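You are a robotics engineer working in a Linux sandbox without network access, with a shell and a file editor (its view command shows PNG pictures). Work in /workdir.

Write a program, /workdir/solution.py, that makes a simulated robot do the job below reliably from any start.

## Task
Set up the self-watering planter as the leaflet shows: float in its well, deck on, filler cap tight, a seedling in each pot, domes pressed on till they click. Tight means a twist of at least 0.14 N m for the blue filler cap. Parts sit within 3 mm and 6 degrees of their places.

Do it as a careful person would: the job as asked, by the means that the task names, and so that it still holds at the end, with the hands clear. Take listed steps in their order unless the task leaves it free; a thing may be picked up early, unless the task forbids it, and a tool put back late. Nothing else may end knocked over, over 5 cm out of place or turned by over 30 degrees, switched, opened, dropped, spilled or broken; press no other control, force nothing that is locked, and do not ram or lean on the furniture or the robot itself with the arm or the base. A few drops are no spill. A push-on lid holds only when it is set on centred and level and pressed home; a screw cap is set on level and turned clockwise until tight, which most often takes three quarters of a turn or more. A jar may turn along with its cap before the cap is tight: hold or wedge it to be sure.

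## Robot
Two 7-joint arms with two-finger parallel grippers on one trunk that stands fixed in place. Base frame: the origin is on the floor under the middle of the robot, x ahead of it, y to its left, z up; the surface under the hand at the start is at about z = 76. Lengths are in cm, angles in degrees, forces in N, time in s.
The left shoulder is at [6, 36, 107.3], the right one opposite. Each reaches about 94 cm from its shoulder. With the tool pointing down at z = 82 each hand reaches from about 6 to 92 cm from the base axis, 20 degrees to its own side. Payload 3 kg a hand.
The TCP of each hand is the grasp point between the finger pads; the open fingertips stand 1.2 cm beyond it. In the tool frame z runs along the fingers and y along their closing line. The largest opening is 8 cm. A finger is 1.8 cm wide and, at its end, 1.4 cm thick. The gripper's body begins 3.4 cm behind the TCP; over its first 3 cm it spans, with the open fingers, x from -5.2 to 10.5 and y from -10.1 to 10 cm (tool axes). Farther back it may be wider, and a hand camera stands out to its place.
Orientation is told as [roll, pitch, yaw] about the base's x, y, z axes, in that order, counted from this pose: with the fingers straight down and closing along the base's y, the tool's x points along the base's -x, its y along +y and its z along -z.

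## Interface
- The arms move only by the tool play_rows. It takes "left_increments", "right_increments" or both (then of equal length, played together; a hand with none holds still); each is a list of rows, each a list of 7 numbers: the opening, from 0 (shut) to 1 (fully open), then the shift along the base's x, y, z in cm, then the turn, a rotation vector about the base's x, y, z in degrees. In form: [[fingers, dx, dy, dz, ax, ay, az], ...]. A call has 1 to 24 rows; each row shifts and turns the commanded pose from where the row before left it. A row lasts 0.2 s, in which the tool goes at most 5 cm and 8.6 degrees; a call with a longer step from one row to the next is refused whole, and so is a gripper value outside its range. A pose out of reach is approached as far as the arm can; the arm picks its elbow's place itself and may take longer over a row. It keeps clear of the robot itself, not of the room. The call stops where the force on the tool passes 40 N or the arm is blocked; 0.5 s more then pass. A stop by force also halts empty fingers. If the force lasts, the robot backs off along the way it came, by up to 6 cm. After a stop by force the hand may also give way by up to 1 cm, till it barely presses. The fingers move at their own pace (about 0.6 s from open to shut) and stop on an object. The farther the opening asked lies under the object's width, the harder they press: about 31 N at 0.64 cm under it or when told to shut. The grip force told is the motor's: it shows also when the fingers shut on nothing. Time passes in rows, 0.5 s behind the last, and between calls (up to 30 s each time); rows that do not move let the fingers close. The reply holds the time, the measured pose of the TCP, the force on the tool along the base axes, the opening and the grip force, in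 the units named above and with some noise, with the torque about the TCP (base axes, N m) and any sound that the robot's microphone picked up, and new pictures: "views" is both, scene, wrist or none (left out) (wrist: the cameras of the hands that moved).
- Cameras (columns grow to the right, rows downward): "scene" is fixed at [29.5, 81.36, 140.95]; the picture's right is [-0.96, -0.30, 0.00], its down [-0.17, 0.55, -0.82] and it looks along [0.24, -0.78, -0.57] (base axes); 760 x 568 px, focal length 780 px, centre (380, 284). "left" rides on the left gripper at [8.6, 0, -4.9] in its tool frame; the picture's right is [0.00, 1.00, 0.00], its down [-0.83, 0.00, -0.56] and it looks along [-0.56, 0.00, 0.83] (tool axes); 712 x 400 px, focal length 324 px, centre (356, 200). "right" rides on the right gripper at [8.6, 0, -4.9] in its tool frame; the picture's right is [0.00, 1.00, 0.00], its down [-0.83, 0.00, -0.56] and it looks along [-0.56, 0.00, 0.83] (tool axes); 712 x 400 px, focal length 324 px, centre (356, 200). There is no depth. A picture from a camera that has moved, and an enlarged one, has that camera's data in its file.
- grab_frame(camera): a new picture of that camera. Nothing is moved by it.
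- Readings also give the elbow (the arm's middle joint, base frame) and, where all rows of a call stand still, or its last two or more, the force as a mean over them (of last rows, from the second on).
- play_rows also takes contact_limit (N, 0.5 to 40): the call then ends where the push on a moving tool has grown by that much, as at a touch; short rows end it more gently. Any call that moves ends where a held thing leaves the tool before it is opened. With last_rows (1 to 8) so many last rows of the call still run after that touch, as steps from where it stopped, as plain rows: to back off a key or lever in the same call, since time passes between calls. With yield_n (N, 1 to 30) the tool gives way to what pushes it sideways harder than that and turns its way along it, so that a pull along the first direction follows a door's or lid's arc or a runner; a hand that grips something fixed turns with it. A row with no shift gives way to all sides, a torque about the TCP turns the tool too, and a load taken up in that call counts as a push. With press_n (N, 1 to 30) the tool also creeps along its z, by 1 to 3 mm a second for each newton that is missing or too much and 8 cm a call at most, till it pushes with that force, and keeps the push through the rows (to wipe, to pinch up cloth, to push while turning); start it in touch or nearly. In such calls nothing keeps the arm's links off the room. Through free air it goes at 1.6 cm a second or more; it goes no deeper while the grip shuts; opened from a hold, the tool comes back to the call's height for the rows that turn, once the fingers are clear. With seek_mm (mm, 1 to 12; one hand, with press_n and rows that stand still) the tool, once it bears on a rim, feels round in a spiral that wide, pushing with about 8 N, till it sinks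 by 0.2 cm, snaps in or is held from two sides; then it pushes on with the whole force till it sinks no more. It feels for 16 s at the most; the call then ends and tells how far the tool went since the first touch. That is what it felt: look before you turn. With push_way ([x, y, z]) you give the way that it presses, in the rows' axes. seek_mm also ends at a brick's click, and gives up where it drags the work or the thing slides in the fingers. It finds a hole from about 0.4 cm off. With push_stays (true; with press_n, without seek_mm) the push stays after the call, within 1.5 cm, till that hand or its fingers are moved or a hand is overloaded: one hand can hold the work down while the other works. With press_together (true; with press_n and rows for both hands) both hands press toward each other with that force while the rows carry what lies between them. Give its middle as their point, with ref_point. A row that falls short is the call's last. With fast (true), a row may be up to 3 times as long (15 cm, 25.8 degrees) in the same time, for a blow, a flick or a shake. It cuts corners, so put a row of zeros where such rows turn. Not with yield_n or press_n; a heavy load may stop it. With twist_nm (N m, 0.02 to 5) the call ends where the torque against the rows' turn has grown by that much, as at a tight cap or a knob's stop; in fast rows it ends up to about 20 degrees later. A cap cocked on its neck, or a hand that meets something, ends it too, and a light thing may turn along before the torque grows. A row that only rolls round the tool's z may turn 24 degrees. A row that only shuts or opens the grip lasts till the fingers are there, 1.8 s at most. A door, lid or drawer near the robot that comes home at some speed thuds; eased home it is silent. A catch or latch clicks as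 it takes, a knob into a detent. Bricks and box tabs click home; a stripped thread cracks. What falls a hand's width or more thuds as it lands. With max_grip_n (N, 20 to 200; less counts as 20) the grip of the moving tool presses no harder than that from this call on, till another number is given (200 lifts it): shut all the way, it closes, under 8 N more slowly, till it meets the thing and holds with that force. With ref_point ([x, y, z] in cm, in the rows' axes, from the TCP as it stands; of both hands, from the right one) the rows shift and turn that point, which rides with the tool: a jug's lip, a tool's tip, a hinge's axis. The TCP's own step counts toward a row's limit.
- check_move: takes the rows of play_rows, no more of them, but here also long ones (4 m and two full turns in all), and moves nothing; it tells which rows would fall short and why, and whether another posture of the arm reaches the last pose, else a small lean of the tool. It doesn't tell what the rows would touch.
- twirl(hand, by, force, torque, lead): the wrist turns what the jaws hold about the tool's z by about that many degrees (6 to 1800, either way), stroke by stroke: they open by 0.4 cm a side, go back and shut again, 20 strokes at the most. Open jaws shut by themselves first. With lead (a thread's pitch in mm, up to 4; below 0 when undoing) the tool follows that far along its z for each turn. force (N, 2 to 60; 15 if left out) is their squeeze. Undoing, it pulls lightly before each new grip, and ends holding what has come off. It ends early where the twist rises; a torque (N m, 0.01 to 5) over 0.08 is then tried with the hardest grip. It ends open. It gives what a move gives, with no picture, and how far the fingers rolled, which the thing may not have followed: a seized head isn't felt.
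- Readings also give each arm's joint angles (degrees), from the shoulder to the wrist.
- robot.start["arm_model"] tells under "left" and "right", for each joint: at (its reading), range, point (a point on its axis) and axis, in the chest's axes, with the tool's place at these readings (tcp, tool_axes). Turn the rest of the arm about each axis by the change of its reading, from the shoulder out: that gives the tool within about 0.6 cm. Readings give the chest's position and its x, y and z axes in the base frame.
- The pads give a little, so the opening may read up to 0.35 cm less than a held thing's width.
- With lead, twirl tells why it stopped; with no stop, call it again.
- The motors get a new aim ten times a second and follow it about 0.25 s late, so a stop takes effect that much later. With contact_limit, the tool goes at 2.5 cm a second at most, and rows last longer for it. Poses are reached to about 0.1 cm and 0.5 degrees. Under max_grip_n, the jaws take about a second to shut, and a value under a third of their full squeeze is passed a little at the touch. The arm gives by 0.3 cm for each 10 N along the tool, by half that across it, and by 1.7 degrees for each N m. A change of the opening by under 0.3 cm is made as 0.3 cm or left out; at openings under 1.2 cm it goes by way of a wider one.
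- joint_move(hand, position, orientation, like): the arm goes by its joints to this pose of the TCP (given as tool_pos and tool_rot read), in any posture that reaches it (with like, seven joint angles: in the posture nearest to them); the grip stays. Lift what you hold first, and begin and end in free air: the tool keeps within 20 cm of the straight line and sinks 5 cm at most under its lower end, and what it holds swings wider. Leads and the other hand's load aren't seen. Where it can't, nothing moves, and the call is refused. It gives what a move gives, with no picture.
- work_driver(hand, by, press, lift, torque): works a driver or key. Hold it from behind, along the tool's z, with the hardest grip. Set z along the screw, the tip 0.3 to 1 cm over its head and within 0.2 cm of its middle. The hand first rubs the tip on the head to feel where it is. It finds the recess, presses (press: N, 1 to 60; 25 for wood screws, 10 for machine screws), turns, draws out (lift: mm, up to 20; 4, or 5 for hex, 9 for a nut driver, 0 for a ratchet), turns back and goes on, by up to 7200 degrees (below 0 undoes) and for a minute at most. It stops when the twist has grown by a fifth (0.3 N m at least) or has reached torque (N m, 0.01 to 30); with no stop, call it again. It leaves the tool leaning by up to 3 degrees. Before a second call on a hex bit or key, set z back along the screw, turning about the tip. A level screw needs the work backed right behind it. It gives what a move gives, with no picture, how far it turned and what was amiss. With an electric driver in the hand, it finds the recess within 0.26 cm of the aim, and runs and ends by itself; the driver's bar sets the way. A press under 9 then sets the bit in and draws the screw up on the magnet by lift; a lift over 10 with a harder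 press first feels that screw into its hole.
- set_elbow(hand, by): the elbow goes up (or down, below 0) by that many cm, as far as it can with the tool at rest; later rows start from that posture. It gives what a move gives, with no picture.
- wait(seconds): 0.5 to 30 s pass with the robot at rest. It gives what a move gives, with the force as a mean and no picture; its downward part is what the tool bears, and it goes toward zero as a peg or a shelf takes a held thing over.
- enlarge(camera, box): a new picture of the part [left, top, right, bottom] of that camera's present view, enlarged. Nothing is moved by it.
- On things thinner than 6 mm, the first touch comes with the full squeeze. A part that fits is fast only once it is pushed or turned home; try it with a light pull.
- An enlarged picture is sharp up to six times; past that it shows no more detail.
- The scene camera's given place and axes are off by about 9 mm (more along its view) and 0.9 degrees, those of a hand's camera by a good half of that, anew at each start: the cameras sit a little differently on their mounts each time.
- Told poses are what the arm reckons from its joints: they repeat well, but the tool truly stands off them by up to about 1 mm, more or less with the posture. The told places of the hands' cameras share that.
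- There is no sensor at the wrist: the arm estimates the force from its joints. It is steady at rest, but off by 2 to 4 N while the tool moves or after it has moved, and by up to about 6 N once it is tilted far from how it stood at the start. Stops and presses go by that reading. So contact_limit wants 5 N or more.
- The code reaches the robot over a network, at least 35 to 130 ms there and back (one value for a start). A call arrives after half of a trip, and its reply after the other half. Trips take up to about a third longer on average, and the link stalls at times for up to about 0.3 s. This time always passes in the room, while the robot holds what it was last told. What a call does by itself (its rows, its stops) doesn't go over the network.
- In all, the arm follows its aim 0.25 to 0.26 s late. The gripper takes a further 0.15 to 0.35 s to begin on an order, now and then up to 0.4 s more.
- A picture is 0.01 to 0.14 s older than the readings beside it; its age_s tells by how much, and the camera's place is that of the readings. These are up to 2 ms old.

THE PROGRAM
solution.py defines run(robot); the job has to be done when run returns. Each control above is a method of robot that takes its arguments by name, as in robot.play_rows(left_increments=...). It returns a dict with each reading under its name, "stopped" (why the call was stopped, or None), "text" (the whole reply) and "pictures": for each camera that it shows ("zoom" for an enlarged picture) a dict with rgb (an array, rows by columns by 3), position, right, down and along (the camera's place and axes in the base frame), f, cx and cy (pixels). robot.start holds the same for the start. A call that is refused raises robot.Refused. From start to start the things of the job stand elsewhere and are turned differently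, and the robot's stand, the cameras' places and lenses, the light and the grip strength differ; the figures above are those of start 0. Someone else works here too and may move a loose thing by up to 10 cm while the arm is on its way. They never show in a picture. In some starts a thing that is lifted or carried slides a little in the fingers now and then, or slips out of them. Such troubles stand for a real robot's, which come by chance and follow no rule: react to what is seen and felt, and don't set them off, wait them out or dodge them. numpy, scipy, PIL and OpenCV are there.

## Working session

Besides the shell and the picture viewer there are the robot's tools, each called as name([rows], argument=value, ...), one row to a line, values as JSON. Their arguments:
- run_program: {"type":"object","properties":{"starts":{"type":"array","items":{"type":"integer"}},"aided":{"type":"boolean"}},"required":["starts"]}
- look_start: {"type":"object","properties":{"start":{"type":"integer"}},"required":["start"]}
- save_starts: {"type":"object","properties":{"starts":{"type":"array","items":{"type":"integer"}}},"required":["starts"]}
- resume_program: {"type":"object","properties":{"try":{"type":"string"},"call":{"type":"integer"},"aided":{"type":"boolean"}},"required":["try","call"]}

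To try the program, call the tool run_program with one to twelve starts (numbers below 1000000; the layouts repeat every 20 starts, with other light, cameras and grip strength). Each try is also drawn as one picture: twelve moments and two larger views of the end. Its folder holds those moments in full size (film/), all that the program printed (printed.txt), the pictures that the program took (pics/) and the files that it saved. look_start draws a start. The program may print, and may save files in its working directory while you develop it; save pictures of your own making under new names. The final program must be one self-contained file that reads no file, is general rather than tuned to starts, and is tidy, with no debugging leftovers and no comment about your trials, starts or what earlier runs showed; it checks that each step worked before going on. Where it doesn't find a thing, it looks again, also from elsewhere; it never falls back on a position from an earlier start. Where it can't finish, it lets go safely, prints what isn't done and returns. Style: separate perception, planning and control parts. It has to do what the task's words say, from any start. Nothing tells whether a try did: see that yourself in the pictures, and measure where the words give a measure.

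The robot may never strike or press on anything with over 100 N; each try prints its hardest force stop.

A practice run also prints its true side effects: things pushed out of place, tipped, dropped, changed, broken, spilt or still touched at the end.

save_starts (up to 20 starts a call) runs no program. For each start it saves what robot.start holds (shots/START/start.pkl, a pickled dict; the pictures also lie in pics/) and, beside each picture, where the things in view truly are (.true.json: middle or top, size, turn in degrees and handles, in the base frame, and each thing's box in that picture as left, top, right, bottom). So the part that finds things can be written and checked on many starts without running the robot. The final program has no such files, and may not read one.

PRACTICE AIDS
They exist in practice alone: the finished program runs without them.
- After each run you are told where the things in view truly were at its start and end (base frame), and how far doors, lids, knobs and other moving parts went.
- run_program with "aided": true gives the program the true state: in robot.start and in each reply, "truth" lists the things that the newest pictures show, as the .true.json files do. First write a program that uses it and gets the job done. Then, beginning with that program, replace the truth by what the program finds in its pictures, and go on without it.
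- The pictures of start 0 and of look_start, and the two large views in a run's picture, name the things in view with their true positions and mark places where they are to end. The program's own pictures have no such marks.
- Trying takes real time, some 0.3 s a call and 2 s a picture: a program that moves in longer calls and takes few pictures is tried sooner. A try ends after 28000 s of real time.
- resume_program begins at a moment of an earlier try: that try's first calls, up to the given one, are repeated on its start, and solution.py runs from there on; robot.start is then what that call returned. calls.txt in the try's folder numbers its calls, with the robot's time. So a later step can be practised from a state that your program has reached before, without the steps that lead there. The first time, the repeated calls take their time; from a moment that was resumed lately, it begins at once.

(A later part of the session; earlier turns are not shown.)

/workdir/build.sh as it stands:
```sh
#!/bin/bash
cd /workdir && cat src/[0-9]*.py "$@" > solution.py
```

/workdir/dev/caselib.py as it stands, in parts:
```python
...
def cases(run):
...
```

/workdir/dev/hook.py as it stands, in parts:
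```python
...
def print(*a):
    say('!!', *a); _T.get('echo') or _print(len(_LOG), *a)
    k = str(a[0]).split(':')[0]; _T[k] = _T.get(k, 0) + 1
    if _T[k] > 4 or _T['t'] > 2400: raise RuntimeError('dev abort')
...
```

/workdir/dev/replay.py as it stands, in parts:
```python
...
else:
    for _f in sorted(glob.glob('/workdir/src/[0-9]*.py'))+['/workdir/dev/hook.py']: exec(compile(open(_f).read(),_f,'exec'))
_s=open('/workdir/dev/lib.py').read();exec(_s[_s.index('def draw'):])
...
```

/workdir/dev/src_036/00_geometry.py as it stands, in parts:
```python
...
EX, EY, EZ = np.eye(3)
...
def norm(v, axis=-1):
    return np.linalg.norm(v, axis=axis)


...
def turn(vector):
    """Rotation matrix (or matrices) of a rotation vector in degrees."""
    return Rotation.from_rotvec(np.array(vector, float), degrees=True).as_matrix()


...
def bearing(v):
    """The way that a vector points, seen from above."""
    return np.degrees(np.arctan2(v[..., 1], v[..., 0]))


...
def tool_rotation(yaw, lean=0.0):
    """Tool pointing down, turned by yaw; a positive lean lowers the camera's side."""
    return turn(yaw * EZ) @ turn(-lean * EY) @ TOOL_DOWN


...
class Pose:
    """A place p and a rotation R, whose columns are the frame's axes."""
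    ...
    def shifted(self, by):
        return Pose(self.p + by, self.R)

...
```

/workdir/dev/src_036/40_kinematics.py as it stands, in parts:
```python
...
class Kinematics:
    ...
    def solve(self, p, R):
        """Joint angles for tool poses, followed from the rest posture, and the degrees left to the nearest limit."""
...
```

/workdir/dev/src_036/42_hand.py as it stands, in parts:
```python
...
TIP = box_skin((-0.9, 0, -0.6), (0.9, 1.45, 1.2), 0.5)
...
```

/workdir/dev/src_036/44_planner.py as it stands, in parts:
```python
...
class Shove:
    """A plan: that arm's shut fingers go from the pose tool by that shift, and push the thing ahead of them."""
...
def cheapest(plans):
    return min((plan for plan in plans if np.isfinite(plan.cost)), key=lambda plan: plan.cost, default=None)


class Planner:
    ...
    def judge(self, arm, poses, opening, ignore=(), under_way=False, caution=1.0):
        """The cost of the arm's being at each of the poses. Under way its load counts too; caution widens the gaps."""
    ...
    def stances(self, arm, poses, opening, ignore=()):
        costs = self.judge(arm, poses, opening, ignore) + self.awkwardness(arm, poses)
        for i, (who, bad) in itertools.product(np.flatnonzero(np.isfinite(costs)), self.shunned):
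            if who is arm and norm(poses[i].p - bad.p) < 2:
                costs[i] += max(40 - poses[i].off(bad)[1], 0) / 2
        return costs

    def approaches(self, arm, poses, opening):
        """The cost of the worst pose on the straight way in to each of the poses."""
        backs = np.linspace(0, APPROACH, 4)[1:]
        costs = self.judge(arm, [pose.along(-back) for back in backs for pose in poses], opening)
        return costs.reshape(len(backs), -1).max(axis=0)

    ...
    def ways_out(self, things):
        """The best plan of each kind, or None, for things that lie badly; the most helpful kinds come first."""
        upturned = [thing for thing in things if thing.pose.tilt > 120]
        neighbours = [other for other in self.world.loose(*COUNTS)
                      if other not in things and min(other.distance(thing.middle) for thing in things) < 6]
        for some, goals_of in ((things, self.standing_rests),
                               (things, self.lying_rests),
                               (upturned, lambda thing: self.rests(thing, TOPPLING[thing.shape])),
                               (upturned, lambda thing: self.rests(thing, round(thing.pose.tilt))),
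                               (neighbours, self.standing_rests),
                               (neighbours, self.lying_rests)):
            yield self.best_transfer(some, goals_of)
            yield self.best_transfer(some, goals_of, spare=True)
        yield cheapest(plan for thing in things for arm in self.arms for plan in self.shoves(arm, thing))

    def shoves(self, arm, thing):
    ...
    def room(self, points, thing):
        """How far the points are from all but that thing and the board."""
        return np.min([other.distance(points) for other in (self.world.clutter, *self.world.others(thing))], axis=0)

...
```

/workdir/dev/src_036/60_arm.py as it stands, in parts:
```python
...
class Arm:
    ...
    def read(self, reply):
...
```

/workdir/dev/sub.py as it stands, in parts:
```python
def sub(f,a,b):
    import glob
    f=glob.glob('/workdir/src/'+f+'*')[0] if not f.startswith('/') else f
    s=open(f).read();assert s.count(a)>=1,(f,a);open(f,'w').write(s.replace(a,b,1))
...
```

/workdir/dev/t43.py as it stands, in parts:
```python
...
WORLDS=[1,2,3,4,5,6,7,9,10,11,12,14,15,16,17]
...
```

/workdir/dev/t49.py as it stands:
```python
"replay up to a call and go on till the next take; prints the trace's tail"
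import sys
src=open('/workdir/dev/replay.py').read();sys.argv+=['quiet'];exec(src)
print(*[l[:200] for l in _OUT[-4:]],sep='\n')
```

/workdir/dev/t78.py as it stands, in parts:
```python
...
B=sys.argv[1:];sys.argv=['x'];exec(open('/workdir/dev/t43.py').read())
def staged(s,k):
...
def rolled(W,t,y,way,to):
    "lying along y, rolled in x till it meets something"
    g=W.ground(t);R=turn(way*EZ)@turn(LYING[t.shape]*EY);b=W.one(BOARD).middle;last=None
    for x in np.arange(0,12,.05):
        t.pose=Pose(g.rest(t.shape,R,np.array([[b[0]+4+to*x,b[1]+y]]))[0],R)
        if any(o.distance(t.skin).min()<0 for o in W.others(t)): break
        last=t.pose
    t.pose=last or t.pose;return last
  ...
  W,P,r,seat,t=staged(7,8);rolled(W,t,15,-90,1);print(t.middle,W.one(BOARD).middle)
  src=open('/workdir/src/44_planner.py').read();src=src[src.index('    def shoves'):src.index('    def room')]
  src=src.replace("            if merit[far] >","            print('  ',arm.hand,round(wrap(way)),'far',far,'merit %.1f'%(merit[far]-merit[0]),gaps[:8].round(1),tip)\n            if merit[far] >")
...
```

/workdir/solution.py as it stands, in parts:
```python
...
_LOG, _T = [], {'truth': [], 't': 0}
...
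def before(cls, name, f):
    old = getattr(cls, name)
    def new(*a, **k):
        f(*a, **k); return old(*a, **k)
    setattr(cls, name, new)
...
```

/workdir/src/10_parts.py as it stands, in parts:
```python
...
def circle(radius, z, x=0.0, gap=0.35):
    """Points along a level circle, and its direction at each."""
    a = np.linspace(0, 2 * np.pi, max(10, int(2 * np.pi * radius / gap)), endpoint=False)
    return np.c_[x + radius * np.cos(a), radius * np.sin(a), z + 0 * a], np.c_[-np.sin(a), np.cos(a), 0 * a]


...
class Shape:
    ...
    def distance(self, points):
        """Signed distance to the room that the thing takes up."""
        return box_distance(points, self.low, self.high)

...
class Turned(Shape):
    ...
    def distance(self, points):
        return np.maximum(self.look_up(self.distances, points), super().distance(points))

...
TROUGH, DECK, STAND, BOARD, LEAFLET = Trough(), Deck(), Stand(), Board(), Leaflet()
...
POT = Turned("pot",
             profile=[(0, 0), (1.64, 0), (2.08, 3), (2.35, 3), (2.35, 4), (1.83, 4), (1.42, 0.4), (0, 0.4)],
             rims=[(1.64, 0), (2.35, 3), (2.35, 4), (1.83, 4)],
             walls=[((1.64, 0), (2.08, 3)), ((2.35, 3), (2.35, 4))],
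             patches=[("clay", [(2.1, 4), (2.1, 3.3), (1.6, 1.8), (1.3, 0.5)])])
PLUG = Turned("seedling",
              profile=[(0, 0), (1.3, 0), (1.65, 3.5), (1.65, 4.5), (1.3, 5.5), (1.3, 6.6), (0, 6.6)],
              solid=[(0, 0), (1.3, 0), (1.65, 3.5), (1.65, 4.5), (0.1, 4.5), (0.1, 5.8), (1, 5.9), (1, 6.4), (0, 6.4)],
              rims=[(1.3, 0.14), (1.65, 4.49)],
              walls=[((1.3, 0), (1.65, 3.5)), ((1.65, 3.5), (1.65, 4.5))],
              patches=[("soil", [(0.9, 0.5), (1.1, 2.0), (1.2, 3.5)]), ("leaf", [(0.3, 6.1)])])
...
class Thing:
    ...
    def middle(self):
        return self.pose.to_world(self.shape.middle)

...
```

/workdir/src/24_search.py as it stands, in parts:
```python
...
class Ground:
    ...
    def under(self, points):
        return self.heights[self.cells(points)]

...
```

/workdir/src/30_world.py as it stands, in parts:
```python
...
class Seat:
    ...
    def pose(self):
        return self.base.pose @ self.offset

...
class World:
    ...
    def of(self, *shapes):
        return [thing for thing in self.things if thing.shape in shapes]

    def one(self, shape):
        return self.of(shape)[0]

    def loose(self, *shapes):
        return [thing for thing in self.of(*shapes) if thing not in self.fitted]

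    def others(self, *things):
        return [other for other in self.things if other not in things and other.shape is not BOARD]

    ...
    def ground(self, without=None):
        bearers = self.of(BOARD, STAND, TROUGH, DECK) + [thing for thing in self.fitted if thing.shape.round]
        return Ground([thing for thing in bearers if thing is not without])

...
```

```bash
cd /workdir && cat >> dev/t78.py <<'E'
if B and B[0]=='all':
  rng=np.random.default_rng(1);cases=[(WORLDS[rng.integers(len(WORLDS))],[0,3,5,6,7,8,8,5,9,11][rng.integers(10)],rng.uniform(0,1),rng.choice([-90,90])+rng.normal()*4,rng.choice([-1,1,1])) for _ in range(60)]
  for n,(s,k,u,way,to) in list(enumerate(cases))[int(B[1])::2]:
    if B[2:] and str(n) not in B[2:]: continue
    W,P,r,seat,t=staged(s,k);y=-13+26*u if to<0 else (u*8 if k in(0,9,11) else 5+25*u)
    if not rolled(W,t,y,way,to) or t.middle[2]>80.2: continue
    sk=t.skin;near=sorted((round(float(o.distance(sk).min()),1),o.name) for o in W.others(t))[:2];t0=time.time()
    head=f'{n} w{s} k{k} {t.name} way{way:.0f} {(t.middle-W.one(BOARD).middle).round(1)} {near}'
    ok,out=solve(W,P,r,seat,t)
    print('ok  ' if ok else 'FAIL',head,'|',' ; '.join(out),'%.0fs'%(time.time()-t0),flush=True)
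E
(timeout 570 python dev/t78.py all 0 > /tmp/a0.txt 2>&1 & timeout 570 python dev/t78.py all 1 > /tmp/a1.txt 2>&1; wait); cat /tmp/a0.txt /tmp/a1.txt | cut -c1-200
```

```text
ok   0 w9 k8 seedling way-95 [-1.2 11.7  2.2] [(0.0, 'trough'), (2.4, 'pot')] | 84>84 w3.0 c6 ; 84>0 c21 ; 0>0 c3 6s
ok   4 w17 k3 pot way89 [ 0.6 -2.5  2.7] [(0.0, 'trough'), (1.0, "deck's stand")] | 79>79 w4.0 c6 ; 79>0 c7 ; 0>0 c3 7s
ok   8 w7 k8 seedling way-87 [ 9.4 24.4  2.2] [(0.0, 'leaflet'), (12.5, 'trough')] | shove [-1. 23.  0.] c16 ; 84>84 w3.3 c35 ; 84>12 w3.3 c15 ; 0>0 c3 10s
ok   10 w7 k8 seedling way-90 [ 9.4 26.3  2.3] [(0.0, 'leaflet'), (13.6, 'trough')] | shove [ 0. 23.  0.] c12 ; 84>84 w3.3 c43 ; 84>12 w3.3 c15 ; 0>0 c3 12s
ok   12 w1 k3 pot way-89 [ 8.8 25.5  2.5] [(0.0, 'leaflet'), (2.8, 'seedling')] | 79>79 w4.0 c5 ; 79>0 c8 ; 0>0 c4 6s
ok   18 w6 k9 dome way91 [8.8 3.4 2.9] [(0.0, 'leaflet'), (0.4, "deck's stand")] | 89>89 w4.7 c6 ; 89>0 c13 4s
FAIL 20 w2 k8 seedling way83 [ 9.2 11.1  2. ] [(0.0, 'leaflet'), (1.5, "deck's stand")] |  4s
FAIL 22 w3 k6 seedling way-86 [ 9.5 12.9  2. ] [(0.0, 'leaflet'), (1.6, 'seedling')] | 0>0 seedling c2 11s
ok   26 w2 k9 dome way86 [9.  2.7 2.9] [(0.0, 'leaflet'), (0.7, "deck's stand")] | 89>89 w4.7 c15 ; 89>0 c9 4s
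ok   28 w16 k5 pot way-90 [ 8.8 24.1  2.6] [(0.0, 'leaflet'), (1.4, 'seedling')] | 0>0 seedling c2 ; 79>79 w4.0 c4 ; 79>16 c8 ; 0>0 c3 7s
ok   30 w4 k8 seedling way80 [ 9.2 26.   2. ] [(0.0, 'leaflet'), (13.2, 'trough')] | shove [-0. 23.  0.] c-4 ; 84>12 c56 ; 0>0 c4 8s
ok   34 w12 k8 seedling way90 [ 9.4 27.9  2.3] [(0.0, 'leaflet'), (15.4, 'trough')] | shove [-0. 22.  0.] c-5 ; 84>84 c17 ; 84>0 c9 ; 0>0 c3 8s
ok   36 w16 k8 seedling way89 [3.4 7.4 3.5] [(0.0, "deck's stand"), (3.3, 'trough')] | shove [ 0. 13.  0.] c-3 ; 84>12 w3.3 c12 ; 0>0 c3 9s
ok   38 w12 k5 pot way99 [0.2 9.  2.7] [(0.0, 'trough'), (1.0, "deck's stand")] | 79>79 w4.0 c5 ; 79>0 c8 ; 0>0 c3 6s
ok   40 w10 k6 seedling way-86 [ 9.2 29.4  2. ] [(0.0, 'leaflet'), (7.5, 'seedling')] | shove [-1. 20.  0.] c-6 ; 84>12 c16 ; 0>0 c3 5s
FAIL 42 w17 k5 pot way88 [ 8.8 29.7  2.4] [(0.0, 'leaflet'), (6.7, 'seedling')] |  5s
ok   44 w1 k0 float way88 [4.  3.9 3.2] [(0.0, 'deck'), (4.8, 'trough')] | 90>90 w5.6 c8 ; 90>12 c16 ; 0>0 c2 5s
ok   46 w6 k0 float way-90 [8.8 2.4 3.2] [(0.1, 'deck'), (1.8, 'leaflet')] | 90>90 w5.6 c11 ; 90>90 w5.6 c8 ; 90>90 w1.7 c8 ; 90>12 c25 ; 0>0 c9 8s
FAIL 50 w3 k8 seedling way86 [ 9.5 14.7  2. ] [(0.0, 'leaflet'), (5.0, "deck's stand")] |  7s
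ok   52 w6 k5 pot way97 [ 3.9 -6.5  3.7] [(0.0, "deck's stand"), (4.9, 'trough')] | 79>16 c25 ; 0>0 c4 3s
ok   54 w10 k0 float way-95 [4.1 1.5 3.2] [(0.0, 'deck'), (5.0, 'trough')] | 90>90 w5.6 c7 ; 90>0 c17 3s
ok   56 w14 k3 pot way89 [2.4 5.7 3.8] [(0.1, "deck's stand"), (2.9, 'trough')] | 79>16 w4.7 c15 ; 0>0 c4 4s
ok   58 w5 k7 seedling way-88 [ 9.2 28.9  2. ] [(0.0, 'leaflet'), (14.7, 'seedling')] | shove [-1. 22.  0.] c-12 ; 84>12 c14 ; 0>0 c2 7s
FAIL 1 w4 k6 seedling way-88 [ 9.3 15.6  2. ] [(0.0, 'leaflet'), (5.9, "deck's stand")] |  6s
ok   5 w1 k5 pot way-86 [ 8.8 12.   2.5] [(0.0, 'leaflet'), (3.2, "deck's stand")] | 0>0 seedling c1 ; 79>79 w4.0 c6 ; 79>16 c9 ; 0>0 c3 12s
ok   7 w12 k3 pot way-82 [ 8.8 29.2  2.7] [(0.0, 'leaflet'), (3.4, 'pot')] | 79>79 w4.0 c4 ; 79>0 c7 ; 0>0 c3 4s
ok   17 w15 k9 dome way95 [ 0.8 12.1  3. ] [(0.0, 'trough'), (1.9, 'deck')] | 89>89 w4.7 c10 ; 89>0 c12 5s
ok   19 w9 k8 seedling way90 [ 9.2 28.   2. ] [(0.0, 'leaflet'), (16.5, 'trough')] | shove [ 0. 23.  0.] c-12 ; 84>0 c8 ; 0>0 c3 8s
ok   21 w16 k9 dome way87 [9.  0.5 2.9] [(0.0, 'leaflet'), (2.7, "deck's stand")] | 89>89 w4.7 c11 ; 89>0 c9 4s
ok   23 w10 k6 seedling way94 [  0.  -12.8   2.2] [(0.0, 'trough'), (2.6, 'deck')] | 84>84 w3.0 c8 ; 84>0 c9 ; 0>0 c2 5s
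FAIL 25 w9 k8 seedling way89 [ 9.3 15.8  2.1] [(0.0, 'leaflet'), (6.0, "deck's stand")] |  6s
FAIL 29 w2 k6 seedling way-94 [ 9.2 15.5  2. ] [(0.0, 'leaflet'), (5.7, "deck's stand")] |  4s
ok   35 w10 k0 float way90 [ 2.3 -0.3  3.2] [(0.2, 'deck'), (3.2, 'trough')] | 90>90 c10 ; 90>0 c14 ; 0>0 c2 4s
ok   39 w12 k3 pot way85 [-0.7 -2.8  2.7] [(0.0, 'trough'), (1.6, "deck's stand")] | 79>79 w4.0 c9 ; 79>0 c8 ; 0>0 c3 6s
FAIL 41 w11 k8 seedling way-87 [ 9.2 12.7  2.1] [(0.0, 'leaflet'), (2.8, "deck's stand")] |  5s
FAIL 43 w15 k8 seedling way-90 [ 9.2 14.5  2. ] [(0.0, 'leaflet'), (4.7, "deck's stand")] |  5s
ok   45 w9 k5 pot way92 [-0.5 -1.5  2.7] [(0.0, 'trough'), (1.8, 'deck')] | 79>79 w4.0 c7 ; 79>0 c7 ; 0>0 c3 6s
ok   53 w6 k8 seedling way-93 [ 9.3 24.3  2. ] [(0.0, 'leaflet'), (14.5, "deck's stand")] | shove [-3. 23.  0.] c15 ; 84>84 w3.3 c39 ; 84>0 c11 ; 0>0 c3 11s
ok   55 w10 k3 pot way90 [ 0.7 11.8  2.6] [(0.0, 'trough'), (1.9, 'deck')] | 79>79 w4.0 c8 ; 79>0 c6 ; 0>0 c3 6s
ok   59 w6 k8 seedling way-89 [ 9.2 26.1  2. ] [(0.0, 'leaflet'), (15.7, 'trough')] | shove [-0. 23.  0.] c21 ; 84>84 w3.3 c42 ; 84>0 c11 ; 0>0 c3 13s
```

```bash
cd /workdir && python - <<'E'
exec(open('/workdir/dev/sub.py').read())
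sub('44','''        yield cheapest(plan for thing in things for arm in self.arms for plan in self.shoves(arm, thing))
''','''        yield cheapest(plan for thing in things for way in bearing(thing.pose.axis) + np.arange(0, 360, 90)
                       for plan in self.shoves(thing, way))
''')
s=open('src/44_planner.py').read();a=s.index('    def shoves');b=s.index('    def room')
s=s[:a]+'''    def escapes(self, thing, ways):
        """Free shifts of the thing along those bearings that give it more room, each with the room that it gains."""
        steps = np.arange(23.0)
        for ahead in turn(np.outer(ways, EZ))[:, :, 0]:
            swept = thing.skin + 0.3 * EZ + steps[:, None, None] * ahead
            gaps = np.minimum(self.room(swept, thing), self.world.one(BOARD).distance(swept) + 0.5).min(axis=1)
            merit = self.room(thing.middle + 2 * EZ + steps[:, None] * ahead, thing).clip(max=11) - 0.05 * steps
            far = np.argmax(np.where(np.logical_and.accumulate(gaps > min(gaps[0], 0.1) - 0.1), merit, -np.inf))
            if merit[far] > merit[0] + 1:
                yield (far + 1) * ahead, merit[far] - merit[0]

    def shoves(self, thing, way):
        """Plans to push the thing, about along that bearing, to where it has more room."""
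        escapes, ahead = list(self.escapes(thing, way + span(30, 10))), turn(way * EZ)[:, 0]
        tip = thing.middle + (((thing.skin - thing.middle) @ ahead).min() - 2.2) * ahead
        tip[2] = max(self.world.ground(thing).under(tip + circle(1.2, 0)[0]).max() + 0.3, thing.middle[2] - 0.3)
        tools = [Pose(tip, turn(lean) @ tool_rotation(yaw)).along(-1.2)
                 for lean in grid(span(30, 15), span(30, 15), (0,)) for yaw in range(0, 360, 15)]
        for arm in self.arms if escapes and tip[2] < thing.middle[2] + 0.3 else ():
            costs = self.stances(arm, tools, 0)
            for i in np.argsort(costs)[:min(np.isfinite(costs).sum(), 10)]:
                cost = costs[i] + self.approaches(arm, [tools[i]], 0)[0]
                for shift, gain in escapes:
                    along = [tools[i].shifted(share * shift) for share in np.linspace(0, 1, 16)]
                    yield Shove(cost + self.judge(arm, along, 0, [thing]).max() - 3 * gain, arm, thing, tools[i], shift)

'''+s[b:]
open('src/44_planner.py','w').write(s)
E
(timeout 570 python dev/t78.py all 0 8 10 20 22 30 34 36 40 42 50 58 > /tmp/a0.txt 2>&1 & timeout 570 python dev/t78.py all 1 1 19 25 29 41 43 53 59 > /tmp/a1.txt 2>&1; wait); cat /tmp/a0.txt /tmp/a1.txt | cut -c1-220
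```

```text
ok   8 w7 k8 seedling way-87 [ 9.4 24.4  2.2] [(0.0, 'leaflet'), (12.5, 'trough')] | shove [-10.  16.   0.] c-19 ; 84>0 c9 ; 0>0 c2 6s
ok   10 w7 k8 seedling way-90 [ 9.4 26.3  2.3] [(0.0, 'leaflet'), (13.6, 'trough')] | shove [-9. 16.  0.] c-15 ; 84>0 c10 ; 0>0 c2 6s
FAIL 20 w2 k8 seedling way83 [ 9.2 11.1  2. ] [(0.0, 'leaflet'), (1.5, "deck's stand")] |  3s
FAIL 22 w3 k6 seedling way-86 [ 9.5 12.9  2. ] [(0.0, 'leaflet'), (1.6, 'seedling')] | 0>0 seedling c2 9s
ok   30 w4 k8 seedling way80 [ 9.2 26.   2. ] [(0.0, 'leaflet'), (13.2, 'trough')] | shove [-7. 19.  0.] c-12 ; 84>12 c14 ; 0>0 c4 7s
ok   34 w12 k8 seedling way90 [ 9.4 27.9  2.3] [(0.0, 'leaflet'), (15.4, 'trough')] | shove [-9. 15.  0.] c-16 ; 84>12 c14 ; 0>0 c3 5s
ok   36 w16 k8 seedling way89 [3.4 7.4 3.5] [(0.0, "deck's stand"), (3.3, 'trough')] | shove [-3. 20.  0.] c-9 ; 84>0 c8 ; 0>0 c3 9s
ok   40 w10 k6 seedling way-86 [ 9.2 29.4  2. ] [(0.0, 'leaflet'), (7.5, 'seedling')] | shove [-6. 15.  0.] c-9 ; 84>12 w3.3 c14 ; 0>0 c3 6s
ok   42 w17 k5 pot way88 [ 8.8 29.7  2.4] [(0.0, 'leaflet'), (6.7, 'seedling')] | shove [-3. -4.  0.] c-3 ; 79>16 w4.7 c13 ; 0>0 c3 7s
ok   50 w3 k8 seedling way86 [ 9.5 14.7  2. ] [(0.0, 'leaflet'), (5.0, "deck's stand")] | shove [-6. 22.  0.] c15 ; 84>12 w3.3 c13 ; 0>0 c3 9s
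ok   58 w5 k7 seedling way-88 [ 9.2 28.9  2. ] [(0.0, 'leaflet'), (14.7, 'seedling')] | shove [-8. 14.  0.] c-17 ; 84>12 c12 ; 0>0 c2 5s
FAIL 1 w4 k6 seedling way-88 [ 9.3 15.6  2. ] [(0.0, 'leaflet'), (5.9, "deck's stand")] |  5s
ok   19 w9 k8 seedling way90 [ 9.2 28.   2. ] [(0.0, 'leaflet'), (16.5, 'trough')] | shove [-8. 15.  0.] c-16 ; 84>12 c11 ; 0>0 c3 7s
ok   25 w9 k8 seedling way89 [ 9.3 15.8  2.1] [(0.0, 'leaflet'), (6.0, "deck's stand")] | shove [-3. -5.  0.] c-5 ; shove [-4. 23.  0.] c8 ; 84>0 w3.3 c11 ; 0>0 c3 12s
FAIL 29 w2 k6 seedling way-94 [ 9.2 15.5  2. ] [(0.0, 'leaflet'), (5.7, "deck's stand")] |  4s
FAIL 41 w11 k8 seedling way-87 [ 9.2 12.7  2.1] [(0.0, 'leaflet'), (2.8, "deck's stand")] | shove [-2. -4.  0.] c-1 10s
FAIL 43 w15 k8 seedling way-90 [ 9.2 14.5  2. ] [(0.0, 'leaflet'), (4.7, "deck's stand")] | shove [-3. -4.  0.] c-3 10s
ok   53 w6 k8 seedling way-93 [ 9.3 24.3  2. ] [(0.0, 'leaflet'), (14.5, "deck's stand")] | shove [-8. 16.  0.] c-15 ; 84>12 c12 ; 0>0 c3 8s
ok   59 w6 k8 seedling way-89 [ 9.2 26.1  2. ] [(0.0, 'leaflet'), (15.7, 'trough')] | shove [-9. 15.  0.] c-16 ; 84>12 c12 ; 0>0 c3 8s
```

```bash
cd /workdir && cat >> dev/t78.py <<'E'
if B and B[0]=='why':
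  rng=np.random.default_rng(1);cases=[(WORLDS[rng.integers(len(WORLDS))],[0,3,5,6,7,8,8,5,9,11][rng.integers(10)],rng.uniform(0,1),rng.choice([-90,90])+rng.normal()*4,rng.choice([-1,1,1])) for _ in range(60)]
  for n in map(int,B[1:]):
    s,k,u,way,to=cases[n]
    W,P,r,seat,t=staged(s,k);y=-13+26*u if to<0 else (u*8 if k in(0,9,11) else 5+25*u);rolled(W,t,y,way,to);b=W.one(BOARD).middle*[1,1,0]
    print(n,t.middle-b,b,[(o.name,(o.middle-b).round(1)) for o in W.loose(PLUG,POT)])
    for way in bearing(t.pose.axis)+np.arange(0,360,180):
      esc=list(P.escapes(t,way+span(30,10)));ahead=turn(way*EZ)[:,0];print(' way',round(way),[(a.round(),round(g,1)) for a,g in esc])
      tip = t.middle + (((t.skin - t.middle) @ ahead).min() - 2.2) * ahead
      tip[2] = max(W.ground(t).under(tip + circle(1.2, 0)[0]).max() + 0.3, t.middle[2] - 0.3);print('   tip',tip-b,W.one(LEAFLET).distance(tip))
      tools=[Pose(tip, turn(lean) @ tool_rotation(yaw)).along(-1.2) for lean in grid(span(30, 15), span(30, 15), (0,)) for yaw in range(0, 360, 15)]
      for arm in P.arms:
        c=P.stances(arm,tools,0);print('   ',arm.hand,np.isfinite(c).sum(),np.sort(c)[:3],{o.name:int(np.isfinite(P.stances(arm,tools,0,[o])).sum()) for o in [t]+W.of(LEAFLET,STAND,BOARD)},np.isfinite(P.stances(arm,tools,0,W.fitted)).sum())
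E
python dev/t78.py why 29 1 20 22
```

```text
29 [ 9.25 15.52 78.49] [71.63  0.05  0.  ] [('seedling', array([ 9.2, 15.5, 78.5])), ('seedling', array([ 0.2, 17.7, 80.3])), ('seedling', array([-8.3, 21.4, 80.3]))]
 way -94 [(array([-3., -5.,  0.]), np.float64(2.2)), (array([-2., -5.,  0.]), np.float64(1.5))]
   tip [ 9.65 21.12 78.19] 1.1775141306038053
    left 6 [ 7.36  8.13 14.71] {'seedling': 7, 'work board': 8, 'leaflet': 114, "deck's stand": 6} 6
    right 0 [inf inf inf] {'seedling': 0, 'work board': 0, 'leaflet': 0, "deck's stand": 0} 0
 way 86 [(array([-6., 22.,  0.]), np.float64(4.1)), (array([-10.,  21.,   0.]), np.float64(7.2))]
   tip [ 8.84  9.92 78.19] 1.8793329288434064
    left 7 [10.66 13.41 15.  ] {'seedling': 7, 'work board': 8, 'leaflet': 30, "deck's stand": 7} 19
    right 2 [16.26 23.96   inf] {'seedling': 2, 'work board': 2, 'leaflet': 4, "deck's stand": 2} 3
1 [ 9.35 15.58 78.46] [61.55  0.15  0.  ] [('seedling', array([ 9.3, 15.6, 78.5])), ('seedling', array([-0.1, 24.8, 80.3])), ('seedling', array([-15.9,  23.3,  77.7]))]
 way -88 [(array([-3., -5.,  0.]), np.float64(1.8)), (array([-2., -7.,  0.]), np.float64(1.3))]
   tip [ 9.12 21.19 78.16] 1.682673135276056
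    left 8 [1.21 3.71 4.3 ] {'seedling': 8, 'work board': 10, 'leaflet': 222, "deck's stand": 8} 8
    right 1 [9.73  inf  inf] {'seedling': 1, 'work board': 1, 'leaflet': 8, "deck's stand": 1} 4
 way 92 [(array([-5., 22.,  0.]), np.float64(2.9)), (array([-9., 21.,  0.]), np.float64(5.7)), (array([-4.,  6.,  0.]), np.float64(2.3))]
   tip [ 9.58  9.97 78.16] 1.3111970003411528
    left 7 [9.02 9.39 9.5 ] {'seedling': 7, 'work board': 7, 'leaflet': 189, "deck's stand": 7} 22
    right 7 [ 9.84  9.92 10.56] {'seedling': 8, 'work board': 7, 'leaflet': 104, "deck's stand": 7} 22
20 [ 9.2  11.14 78.51] [71.63  0.05  0.  ] [('seedling', array([ 9.2, 11.1, 78.5]))]
 way 83 [(array([-5., 22.,  0.]), np.float64(3.3)), (array([-9., 21.,  0.]), np.float64(6.5))]
   tip [ 8.56  5.56 78.6 ] 2.3277212040833977
    left 0 [inf inf inf] {'seedling': 0, 'work board': 0, 'leaflet': 10, "deck's stand": 12} 2
    right 0 [inf inf inf] {'seedling': 0, 'work board': 0, 'leaflet': 2, "deck's stand": 6} 2
 way 263 []
   tip [ 9.84 16.72 78.21] 1.0250225292400104
    left 10 [14.97 15.54 15.75] {'seedling': 12, 'work board': 12, 'leaflet': 138, "deck's stand": 10} 18
    right 0 [inf inf inf] {'seedling': 0, 'work board': 0, 'leaflet': 0, "deck's stand": 0} 0
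22 [ 9.5  12.92 78.49] [ 61.45 -10.17   0.  ] [('seedling', array([ 9.5, 12.9, 78.5])), ('seedling', array([-0.3, 19. , 80.3])), ('seedling', array([ 7. , 19. , 80.3]))]
 way -86 [(array([-2., -4.,  0.]), np.float64(1.0))]
   tip [ 9.16 18.52 78.19] 1.7873817633604192
    left 0 [inf inf inf] {'seedling': 0, 'work board': 0, 'leaflet': 0, "deck's stand": 0} 0
    right 0 [inf inf inf] {'seedling': 0, 'work board': 0, 'leaflet': 0, "deck's stand": 0} 0
 way 94 []
   tip [ 9.84  7.31 78.19] 1.1966023758167579
    left 3 [11.03 11.67 13.51] {'seedling': 3, 'work board': 3, 'leaflet': 69, "deck's stand": 4} 8
    right 1 [12.47   inf   inf] {'seedling': 1, 'work board': 1, 'leaflet': 97, "deck's stand": 2} 6
```

```bash
cd /workdir && python - <<'E'
exec(open('/workdir/dev/sub.py').read())
s=open('src/44_planner.py').read();a=s.index('    def escapes');b=s.index('    def room')
s=s[:a]+'''    def gains(self, thing, shifts):
        """How much room the thing gains at each of the shifts (ways, steps, 3), as far as its way is free."""
        world, swept = self.world, thing.skin + 0.3 * EZ + shifts[..., None, :]
        gaps = np.minimum(self.room(swept, thing), world.one(BOARD).distance(swept) + 0.5).min(axis=-1)
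        planter = np.min([part.distance(thing.middle + shifts) for part in world.fitted], axis=0)
        merit = self.room(thing.middle + 2 * EZ + shifts, thing).clip(max=11) + 0.3 * planter.clip(max=16)
        free = np.logical_and.accumulate(gaps > min(gaps[0, 0], 0.1) - 0.1, axis=1)
        return np.where(free, merit - merit[0, 0] - 0.05 * norm(shifts), -np.inf)

    def shoves(self, thing, way):
        """Plans to push the thing, about along that bearing, to where it has more room."""
        shifts = turn(np.outer(way + span(30, 10), EZ))[:, None, :, 0] * np.arange(23)[:, None]
        gains, ahead = self.gains(thing, shifts), turn(way * EZ)[:, 0]
        tip = thing.middle + (((thing.skin - thing.middle) @ ahead).min() - 2.2) * ahead
        tip[2] = max(self.world.ground(thing).under(tip + circle(1.2, 0)[0]).max() + 0.3, thing.middle[2] - 0.7)
        rotations = [turn(lean) @ tool_rotation(yaw)
                     for *lean, yaw in grid(span(30, 15), span(30, 15), (0,), range(0, 360, 15))]
        tools = [Pose(tip - (1.2 * R[:, 2] - abs(R[2, :2]) @ TIP.max(axis=0)[:2] * EZ), R) for R in rotations]
        for arm in self.arms if gains.max() > 1 and tip[2] < thing.middle[2] + 0.3 else ():
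            costs = self.stances(arm, tools, 0)
            for i in np.argsort(costs)[:min(np.isfinite(costs).sum(), 16)]:
                along = self.judge(arm, [tools[i].shifted(shift) for shift in shifts.reshape(-1, 3)], 0, [thing])
                along = np.maximum.accumulate(along.reshape(gains.shape), axis=1)
                along = np.where(gains > 1, along - 3 * gains, np.inf) + self.approaches(arm, [tools[i]], 0)
                yield Shove(costs[i] + along.min(), arm, thing, tools[i], shifts.reshape(-1, 3)[along.argmin()])

'''+s[b:]
open('src/44_planner.py','w').write(s)
E
(timeout 570 python dev/t78.py all 0 8 10 20 22 30 34 36 40 42 50 58 > /tmp/a0.txt 2>&1 & timeout 570 python dev/t78.py all 1 1 19 25 29 41 43 53 59 > /tmp/a1.txt 2>&1; wait); cat /tmp/a0.txt /tmp/a1.txt | cut -c1-220
```

```text
ok   8 w7 k8 seedling way-87 [ 9.4 24.4  2.2] [(0.0, 'leaflet'), (12.5, 'trough')] | shove [-10.  15.   0.] c-20 ; 84>12 c10 ; 0>0 c2 6s
ok   10 w7 k8 seedling way-90 [ 9.4 26.3  2.3] [(0.0, 'leaflet'), (13.6, 'trough')] | shove [-8. 15.  0.] c-16 ; 84>12 c14 ; 0>0 c4 6s
ok   20 w2 k8 seedling way83 [ 9.2 11.1  2. ] [(0.0, 'leaflet'), (1.5, "deck's stand")] | shove [-5. 21.  0.] c15 ; 84>12 c13 ; 0>0 c3 7s
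FAIL 22 w3 k6 seedling way-86 [ 9.5 12.9  2. ] [(0.0, 'leaflet'), (1.6, 'seedling')] | 0>0 seedling c2 ; shove [-2.  8.  0.] c23 ; shove [-1.  3.  0.] c41 ; 0>0 seedling c1 ; shove [-2.  3.  0.] c5 30s
ok   30 w4 k8 seedling way80 [ 9.2 26.   2. ] [(0.0, 'leaflet'), (13.2, 'trough')] | shove [-7. 18.  0.] c-12 ; 84>12 c15 ; 0>0 c4 8s
ok   34 w12 k8 seedling way90 [ 9.4 27.9  2.3] [(0.0, 'leaflet'), (15.4, 'trough')] | shove [-8. 14.  0.] c-16 ; 84>12 c14 ; 0>0 c3 6s
ok   36 w16 k8 seedling way89 [3.4 7.4 3.5] [(0.0, "deck's stand"), (3.3, 'trough')] | shove [-3. 21.  0.] c-15 ; 84>0 c8 ; 0>0 c3 10s
ok   40 w10 k6 seedling way-86 [ 9.2 29.4  2. ] [(0.0, 'leaflet'), (7.5, 'seedling')] | shove [-8. 12.  0.] c-11 ; 84>12 w3.3 c11 ; 0>0 c3 7s
ok   42 w17 k5 pot way88 [ 8.8 29.7  2.4] [(0.0, 'leaflet'), (6.7, 'seedling')] | shove [-6. 12.  0.] c-3 ; 79>16 c13 ; 0>0 c3 8s
ok   50 w3 k8 seedling way86 [ 9.5 14.7  2. ] [(0.0, 'leaflet'), (5.0, "deck's stand")] | shove [-10.  20.   0.] c3 ; 84>0 c9 ; 0>0 c3 12s
ok   58 w5 k7 seedling way-88 [ 9.2 28.9  2. ] [(0.0, 'leaflet'), (14.7, 'seedling')] | shove [-8. 13.  0.] c-16 ; 84>12 c13 ; 0>0 c2 6s
ok   1 w4 k6 seedling way-88 [ 9.3 15.6  2. ] [(0.0, 'leaflet'), (5.9, "deck's stand")] | shove [-2. -4.  0.] c6 ; shove [-1. 16.  0.] c3 ; 0>0 seedling c1 ; shove [-7. 11.  0.] c-15 ; 84>0 c10 ; 0>0 c3 25s
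ok   19 w9 k8 seedling way90 [ 9.2 28.   2. ] [(0.0, 'leaflet'), (16.5, 'trough')] | shove [-8. 14.  0.] c-16 ; 84>0 c10 ; 0>0 c3 8s
ok   25 w9 k8 seedling way89 [ 9.3 15.8  2.1] [(0.0, 'leaflet'), (6.0, "deck's stand")] | shove [-10.  17.   0.] c-6 ; 84>0 c7 ; 0>0 c3 10s
FAIL 29 w2 k6 seedling way-94 [ 9.2 15.5  2. ] [(0.0, 'leaflet'), (5.7, "deck's stand")] | shove [-1.  5.  0.] c25 8s
ok   41 w11 k8 seedling way-87 [ 9.2 12.7  2.1] [(0.0, 'leaflet'), (2.8, "deck's stand")] | shove [-6. 15.  0.] c-0 ; 84>12 w3.3 c18 ; 0>0 c3 9s
ok   43 w15 k8 seedling way-90 [ 9.2 14.5  2. ] [(0.0, 'leaflet'), (4.7, "deck's stand")] | shove [-6. 18.  0.] c4 ; 84>12 w3.3 c14 ; 0>0 c3 9s
ok   53 w6 k8 seedling way-93 [ 9.3 24.3  2. ] [(0.0, 'leaflet'), (14.5, "deck's stand")] | shove [-8. 15.  0.] c-16 ; 84>12 c16 ; 0>0 c3 10s
ok   59 w6 k8 seedling way-89 [ 9.2 26.1  2. ] [(0.0, 'leaflet'), (15.7, 'trough')] | shove [-8. 14.  0.] c-17 ; 84>12 c16 ; 0>0 c3 9s
```

```bash
cd /workdir && cat dev/live.sh dev/live.tpl; sed -n 1,200p dev/hook.py; grep -n "" runs/037_start0/trace.txt | sed -n 172,186p | cut -c1-200
```

```text
#!/bin/bash
# live.sh RUN CALL [extra files] : builds a solution.py for resume_program that has the whole state of the logged try
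cd /workdir && sed -e "s/RUN/$1/; s/CALL/$2/" dev/live.tpl > dev/live.py && sed 's/_T\[k\] > 4/_T[k] > 9/' dev/hook.py > dev/hook9.py && shift 2 && ./build.sh dev/hook9.py dev/live.py "$@"

class Relive:
    "feeds a logged try up to a call, then goes on with the real robot"
    def __init__(s, robot, run, n):
        s.robot, s.Refused, s.i = robot, robot.Refused, 0
        s.start, s.log = pickle.load(open(f'/workdir/runs/{run}/log.pkl', 'rb')); s.log = s.log[:n]
    def __getattr__(s, name):
        def call(**k):
            while s.i < len(s.log) and (s.log[s.i][0] != name or (name == 'play_rows' and set(k) != set(s.log[s.i][1]))):
                if name == 'check_move': return dict(text='every row is in reach')
                if name == 'play_rows' and s.log[s.i][0] != 'check_move' and not (s.log[s.i][0] == 'play_rows' and len(s.log[s.i][1]) == 1): return s.last
                s.i += 1
            if s.i >= len(s.log):
                if s.i == len(s.log): s.robot.wait(seconds=0.5); s.i += 1; say('LIVE')
                return getattr(s.robot, name)(**k)
            r = s.log[s.i][2]; s.i += 1
            if isinstance(r, str): raise s.Refused(r)
            if 'left_tool_pos' in r: s.last = r
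            return {**r, 'pictures': {c: {**p, 'rgb': cv2.imdecode(p['rgb'], -1)} for c, p in r['pictures'].items()}}
        return call
_run2 = run
def run(robot): _run2(Relive(robot, 'RUN', CALL))


# ---------------- development hooks (not part of the final program) ----------------
import pickle, time, traceback
np.set_printoptions(precision=2, suppress=True, linewidth=200)
_LOG, _T = [], {'truth': [], 't': 0}
_NAMES = {'white planter trough': TROUGH, 'cork float': FLOAT, 'green planter deck': DECK, 'small clay pot': POT, 'basil seedling plug': PLUG, 'clear dome': DOME, 'blue filler cap': CAP}
_OUT = []
def say(*a):
    _OUT.append(' '.join(map(str, ('%5.0f' % _T['t'], len(_LOG), *a))))
    if _T.get('echo'): _print(_OUT[-1])
_print = print
def print(*a):
    say('!!', *a); _T.get('echo') or _print(len(_LOG), *a)
    k = str(a[0]).split(':')[0]; _T[k] = _T.get(k, 0) + 1
    if _T[k] > 4 or _T['t'] > 2400: raise RuntimeError('dev abort')
class Spy:
    def __init__(s, robot): s.robot, s.start, s.Refused = robot, robot.start, robot.Refused
    def __getattr__(s, name):
        def call(**k):
            t0, s0 = time.time(), _T['t']
            try: r = getattr(s.robot, name)(**k)
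            except s.Refused as e:
                _LOG.append((name, k, str(e))); say('REFUSED', name, e); raise
            _LOG.append((name, k, {**r, 'pictures': {c: {**p, 'rgb': cv2.imencode('.png', np.asarray(p['rgb']))[1]} for c, p in (r.get('pictures') or {}).items()}}))
            if r.get('truth'): _T['truth'] = r['truth']
            _T['t'] = r.get('time_s', _T['t']); _T.setdefault('wall', []).append((name, time.time() - t0, _T['t'] - s0, len(k.get('left_increments') or k.get('right_increments') or [])))
            extra = [l for l in r['text'].split('\n') if l.strip() and not l.startswith(('left_', 'right_', 'chest', 'time_s', 'stops so far')) and 'joints allow' not in l]
            if name not in ('grab_frame', 'enlarge') and extra and 'every row is in reach' not in r['text']:
                h = k.get('hand') or ('left' if 'left_increments' in k else 'right')
                say('  ', name, {a: b for a, b in k.items() if 'incr' not in a}, ' / '.join(extra).replace("; the commanded pose now lies on the row's line, as far along as the tool got", '')[:330], r.get(h + '_tool_pos'), r.get(h + '_contact_force'))
            return r
        return call
def terr(t):
    c = [q for q in _T['truth'] if _NAMES.get(q['name']) is t.shape]
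    if not c: return ''
    q = min(c, key=lambda q: norm(t.middle - q['centre']))
    return f" err{t.middle - q['centre']} tilt {t.pose.tilt:.1f}/{q['tilt']}" + ('' if t.shape.round else f" yaw{wrap(t.pose.yaw - q['yaw']):.1f}")
def after(cls, name, f):
    old = getattr(cls, name)
    def new(*a, **k):
        r = old(*a, **k); f(r, *a, **k); return r
    setattr(cls, name, new)
def before(cls, name, f):
    old = getattr(cls, name)
    def new(*a, **k):
        f(*a, **k); return old(*a, **k)
    setattr(cls, name, new)
def tool_text(arm, t):
    c = arm.kinematics.coordinates(t.p, t.R); return f'{c[:3].round(1)} y{c[6]:.0f} l{c[3:5].round()}'
_F = []
after(Search, 'fitted', lambda r, *a: _F.append(r))
def best(shape):
    c = [t for t in _F if t.shape is shape]; _F[:] = [t for t in _F if t.shape is not shape]
    t = max(c, key=lambda t: t.score, default=None); return f's{t.score:.2f} m{t.match:.2f} n{len(c)}' if t else ''
before(World, 'refit', lambda *a: _F.clear())
before(World, 'refit_planter', lambda *a: _F.clear())
after(World, 'refit', lambda r, w, t, v: say('  refit', t.name, len(v), best(t.shape), t.middle, f't{t.pose.tilt:.0f}', terr(t)))
after(World, 'refit_planter', lambda r, w, v: say('  planter', [f'{f.match:.2f}' for f in _F], terr(w.one(TROUGH))) or _F.clear())
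before(World, 'seen_in', lambda *a: _F.clear())
after(World, 'seen_in', lambda r, w, s, t, v: say('  seen_in', t.name, r, [(round(f.score, 2), round(f.match, 2), s.pose.to_local(f.pose.p).round(2).tolist(), round(angle_between(f.pose.axis, s.up).item(), 1)) for f in (max(_F[:len(_F) // 2], key=lambda f: f.match), max(_F[len(_F) // 2:], key=lambda f: f.match))]))
after(World, 'refit_base', lambda r, w, t, a: say('  base', t.name, [f'{f.match:.2f}' for f in _F], t.middle, terr(t)))
after(World, 'find_again', lambda r, w, t, v: say('  found again', t.name, best(t.shape), t.middle, round(t.pose.yaw), terr(t)))
after(World, 'sightings', lambda r, w, sh, v, c, h: say('  parts', sh.name, [(t.middle.round(1).tolist(), round(t.score, 2), round(t.pose.tilt)) for t in r], 'doubt'))
after(World, 'accept', lambda r, w, t: len(_LOG) > 104 and say('  accept parts', t.name, t in w.things, f's{t.score:.2f}', t.middle, terr(t)))
after(World, 'find_large', lambda r, w, *a: say('  large', [(t.name, t.middle.round(1).tolist(), round(t.score, 2), round(t.pose.yaw), round(t.pose.tilt)) for t in w.things]))
after(Search, 'held', lambda r, s, pose, tool: say('  held', r.name, f'm{r.match:.2f}', 'slid', (r.middle - pose.to_world(r.shape.middle)) @ tool.R, turn_vector(r.pose.R @ pose.R.T) @ tool.R, terr(r)))
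before(Handler, 'shove', lambda s, p: say('take shove', p.arm.hand, p.thing.name, f'cost {p.cost:.1f}', tool_text(p.arm, p.tool), p.shift))
before(Handler, 'take', lambda s, p: say('take', p.arm.hand, p.thing.name, f'w{p.grips.width} cost {p.cost:.1f}', tool_text(p.arm, p.thing.pose @ p.grip), '->', p.goal.p.round(1), f'tilt {p.thing.pose.tilt:.0f}>{p.goal.tilt:.0f}'))
after(Handler, 'lower', lambda r, s, arm, seat, tool: say('  lowered', f'left {r:.2f}', 'off', arm.pose.p - tool.p, 'F', arm.force, 'op', arm.opening, 'dq %.0f' % abs(arm.joints - arm.kinematics.solve(arm.pose.p[None], arm.pose.R[None])[0]).max()))
after(Job, 'look_over', lambda r, j: say('  over', [(round(f.score, 2), round(f.match, 2)) for f in _F if f.shape is DOME]))
before(Job, 'attempt', lambda s, name, *a, **k: say('==', name))
after(Arm, 'unwind', lambda r, a: say('  unwound', a.hand, a.joints.round()))
_run = run
def run(robot):
    t0 = time.time()
    try: _run(Spy(robot))
    except Exception as e: say(traceback.format_exc()); _print(e if 'dev abort' in str(e) else traceback.format_exc()[-600:])
    finally:
        if not _T.get('echo'):
            open('trace.txt', 'w').write('\n'.join(_OUT) + '\n'); pickle.dump((dict(robot.start), _LOG), open('log.pkl', 'wb')); pickle.dump(_T.get('wall'), open('wall.pkl', 'wb'))
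        _print('calls', len(_LOG), 'pictures', sum(l[0] in ('grab_frame', 'enlarge') for l in _LOG), 'sim %.0f real %.0f cpu %.0f' % (_T['t'], time.time() - t0, time.process_time()))
172:  974 600   planter ['0.70', '0.45', '0.70', '0.69', '0.68', '0.70', '0.69', '0.39', '0.70', '0.64']  err[-0.11  0.06  0.01] tilt 0.1/0 yaw-0.3
173:  974 600   seen_in seedling True [(0.47, 0.46, [0.03, -0.07, -0.03], 0.2), (0.56, 0.59, [0.15, -0.2, 0.47], 7.4)]
174:  974 600 == put seedling 2 in
175:  974 600 take left seedling w3.3 cost 2.3 [48.1 22.6 82.1] y-45 l[0. 0.] -> [51.1  7.5 80.3] tilt 0>0
176:  979 604   refit seedling 1 s0.66 m0.65 n10 [48.14 22.46 80.3 ] t0  err[ 0.04 -0.04 -0.1 ] tilt 0.0/0
177:  984 607   refit seedling 1 s0.67 m0.69 n9 [48.18 22.46 80.29] t0  err[ 0.08 -0.04 -0.11] tilt 0.0/0
178:  984 607   refit seedling 2 s0.73 m0.73 n1 [48.16 22.46 80.29] t0  err[ 0.06 -0.04 -0.11] tilt 0.0/0
179:  997 617   held seedling m0.70 slid [-0.05 -0.01 -0.07] [-0.02 -0.03 -0.  ]  err[ 0.03 -0.   -0.03] tilt 0.0/0
180:  997 618   planter ['0.70', '0.43', '0.70', '0.63', '0.70', '0.70', '0.69', '0.42', '0.69', '0.60']  err[-0.11  0.06  0.01] tilt 0.1/0 yaw-0.3
181:  997 618   base pot ['0.77'] [51.1   7.49 81.91]  err[ 0.   -0.01  0.01] tilt 0.1/0
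182: 1009 623   lowered left -0.04 off [ 0.05 -0.05 -0.04] F [ 0.8  0.5 -0.4] op 3.19 dq 8
183: 1012 626   planter ['0.72']  err[-0.12  0.05  0.01] tilt 0.2/0 yaw-0.2
184: 1012 626   seen_in seedling True [(0.48, 0.48, [-0.03, -0.03, -0.03], 0.1), (0.48, 0.47, [-0.51, -0.11, 0.36], 4.2)]
185: 1012 626 == put seedling 3 in
186: 1012 626 !! To put seedling 3 in: no seedling can be grasped.
```

```bash
cd /workdir && sed -i "s#+\['/workdir/dev/hook.py'\]: exec#+['/workdir/dev/hook.py']+['/workdir/dev/fault.py']*('fault' in ARG): exec#" dev/replay.py && cp dev/fault.py dev/fault_037.py && time python dev/t49.py 037_start0 627 fault; dev/live.sh 037_start0 626 dev/fault.py
```

```text
  150 114 take right float w0.8 cost 11.2 [ 70.9 -14.1  81.4] y120 l[-26. -15.] -> [51.2 -5.3 77.9] tilt 0>0
  150 117 !! To put the float in its well: the right arm did not get where it should: it fell short.
  150 117 take left float w0.8 cost 11.5 [ 70.3 -14.1  81.5] y-15 l[ -5. -19.] -> [51.2 -5.3 77.9] tilt 0>0
  150 119 !! To put the float in its well: the right arm did not get where it should: it fell short.
real	0m52.918s
user	0m52.087s
sys	0m0.951s
```

```bash
cd /workdir && cat > dev/live2.sh <<'E'
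#!/bin/bash
# live2.sh RUN CALL [files] : the try's own program, with those files laid over it, for resume_program
cd /workdir && sed -e "s/RUN/$1/; s/CALL/$2/" dev/live.tpl > dev/live.py && R=$1 && shift 2 && (sed 's/_T\[k\] > 4/_T[k] > 7/' runs/$R/solution.py; cat "$@" dev/live.py) > solution.py
E
chmod +x dev/live2.sh; cat > dev/stop_at.py <<'E'

def _stop(job, name, *a, **k):
    if name == 'press dome 1 on': raise RuntimeError('dev abort: far enough')
before(Job, 'attempt', _stop)
E
dev/live2.sh 037_start0 626 src/44_planner.py dev/stop_at.py; ls runs | tail -3
```

```text
037_start3
037_start7
037_start8
```

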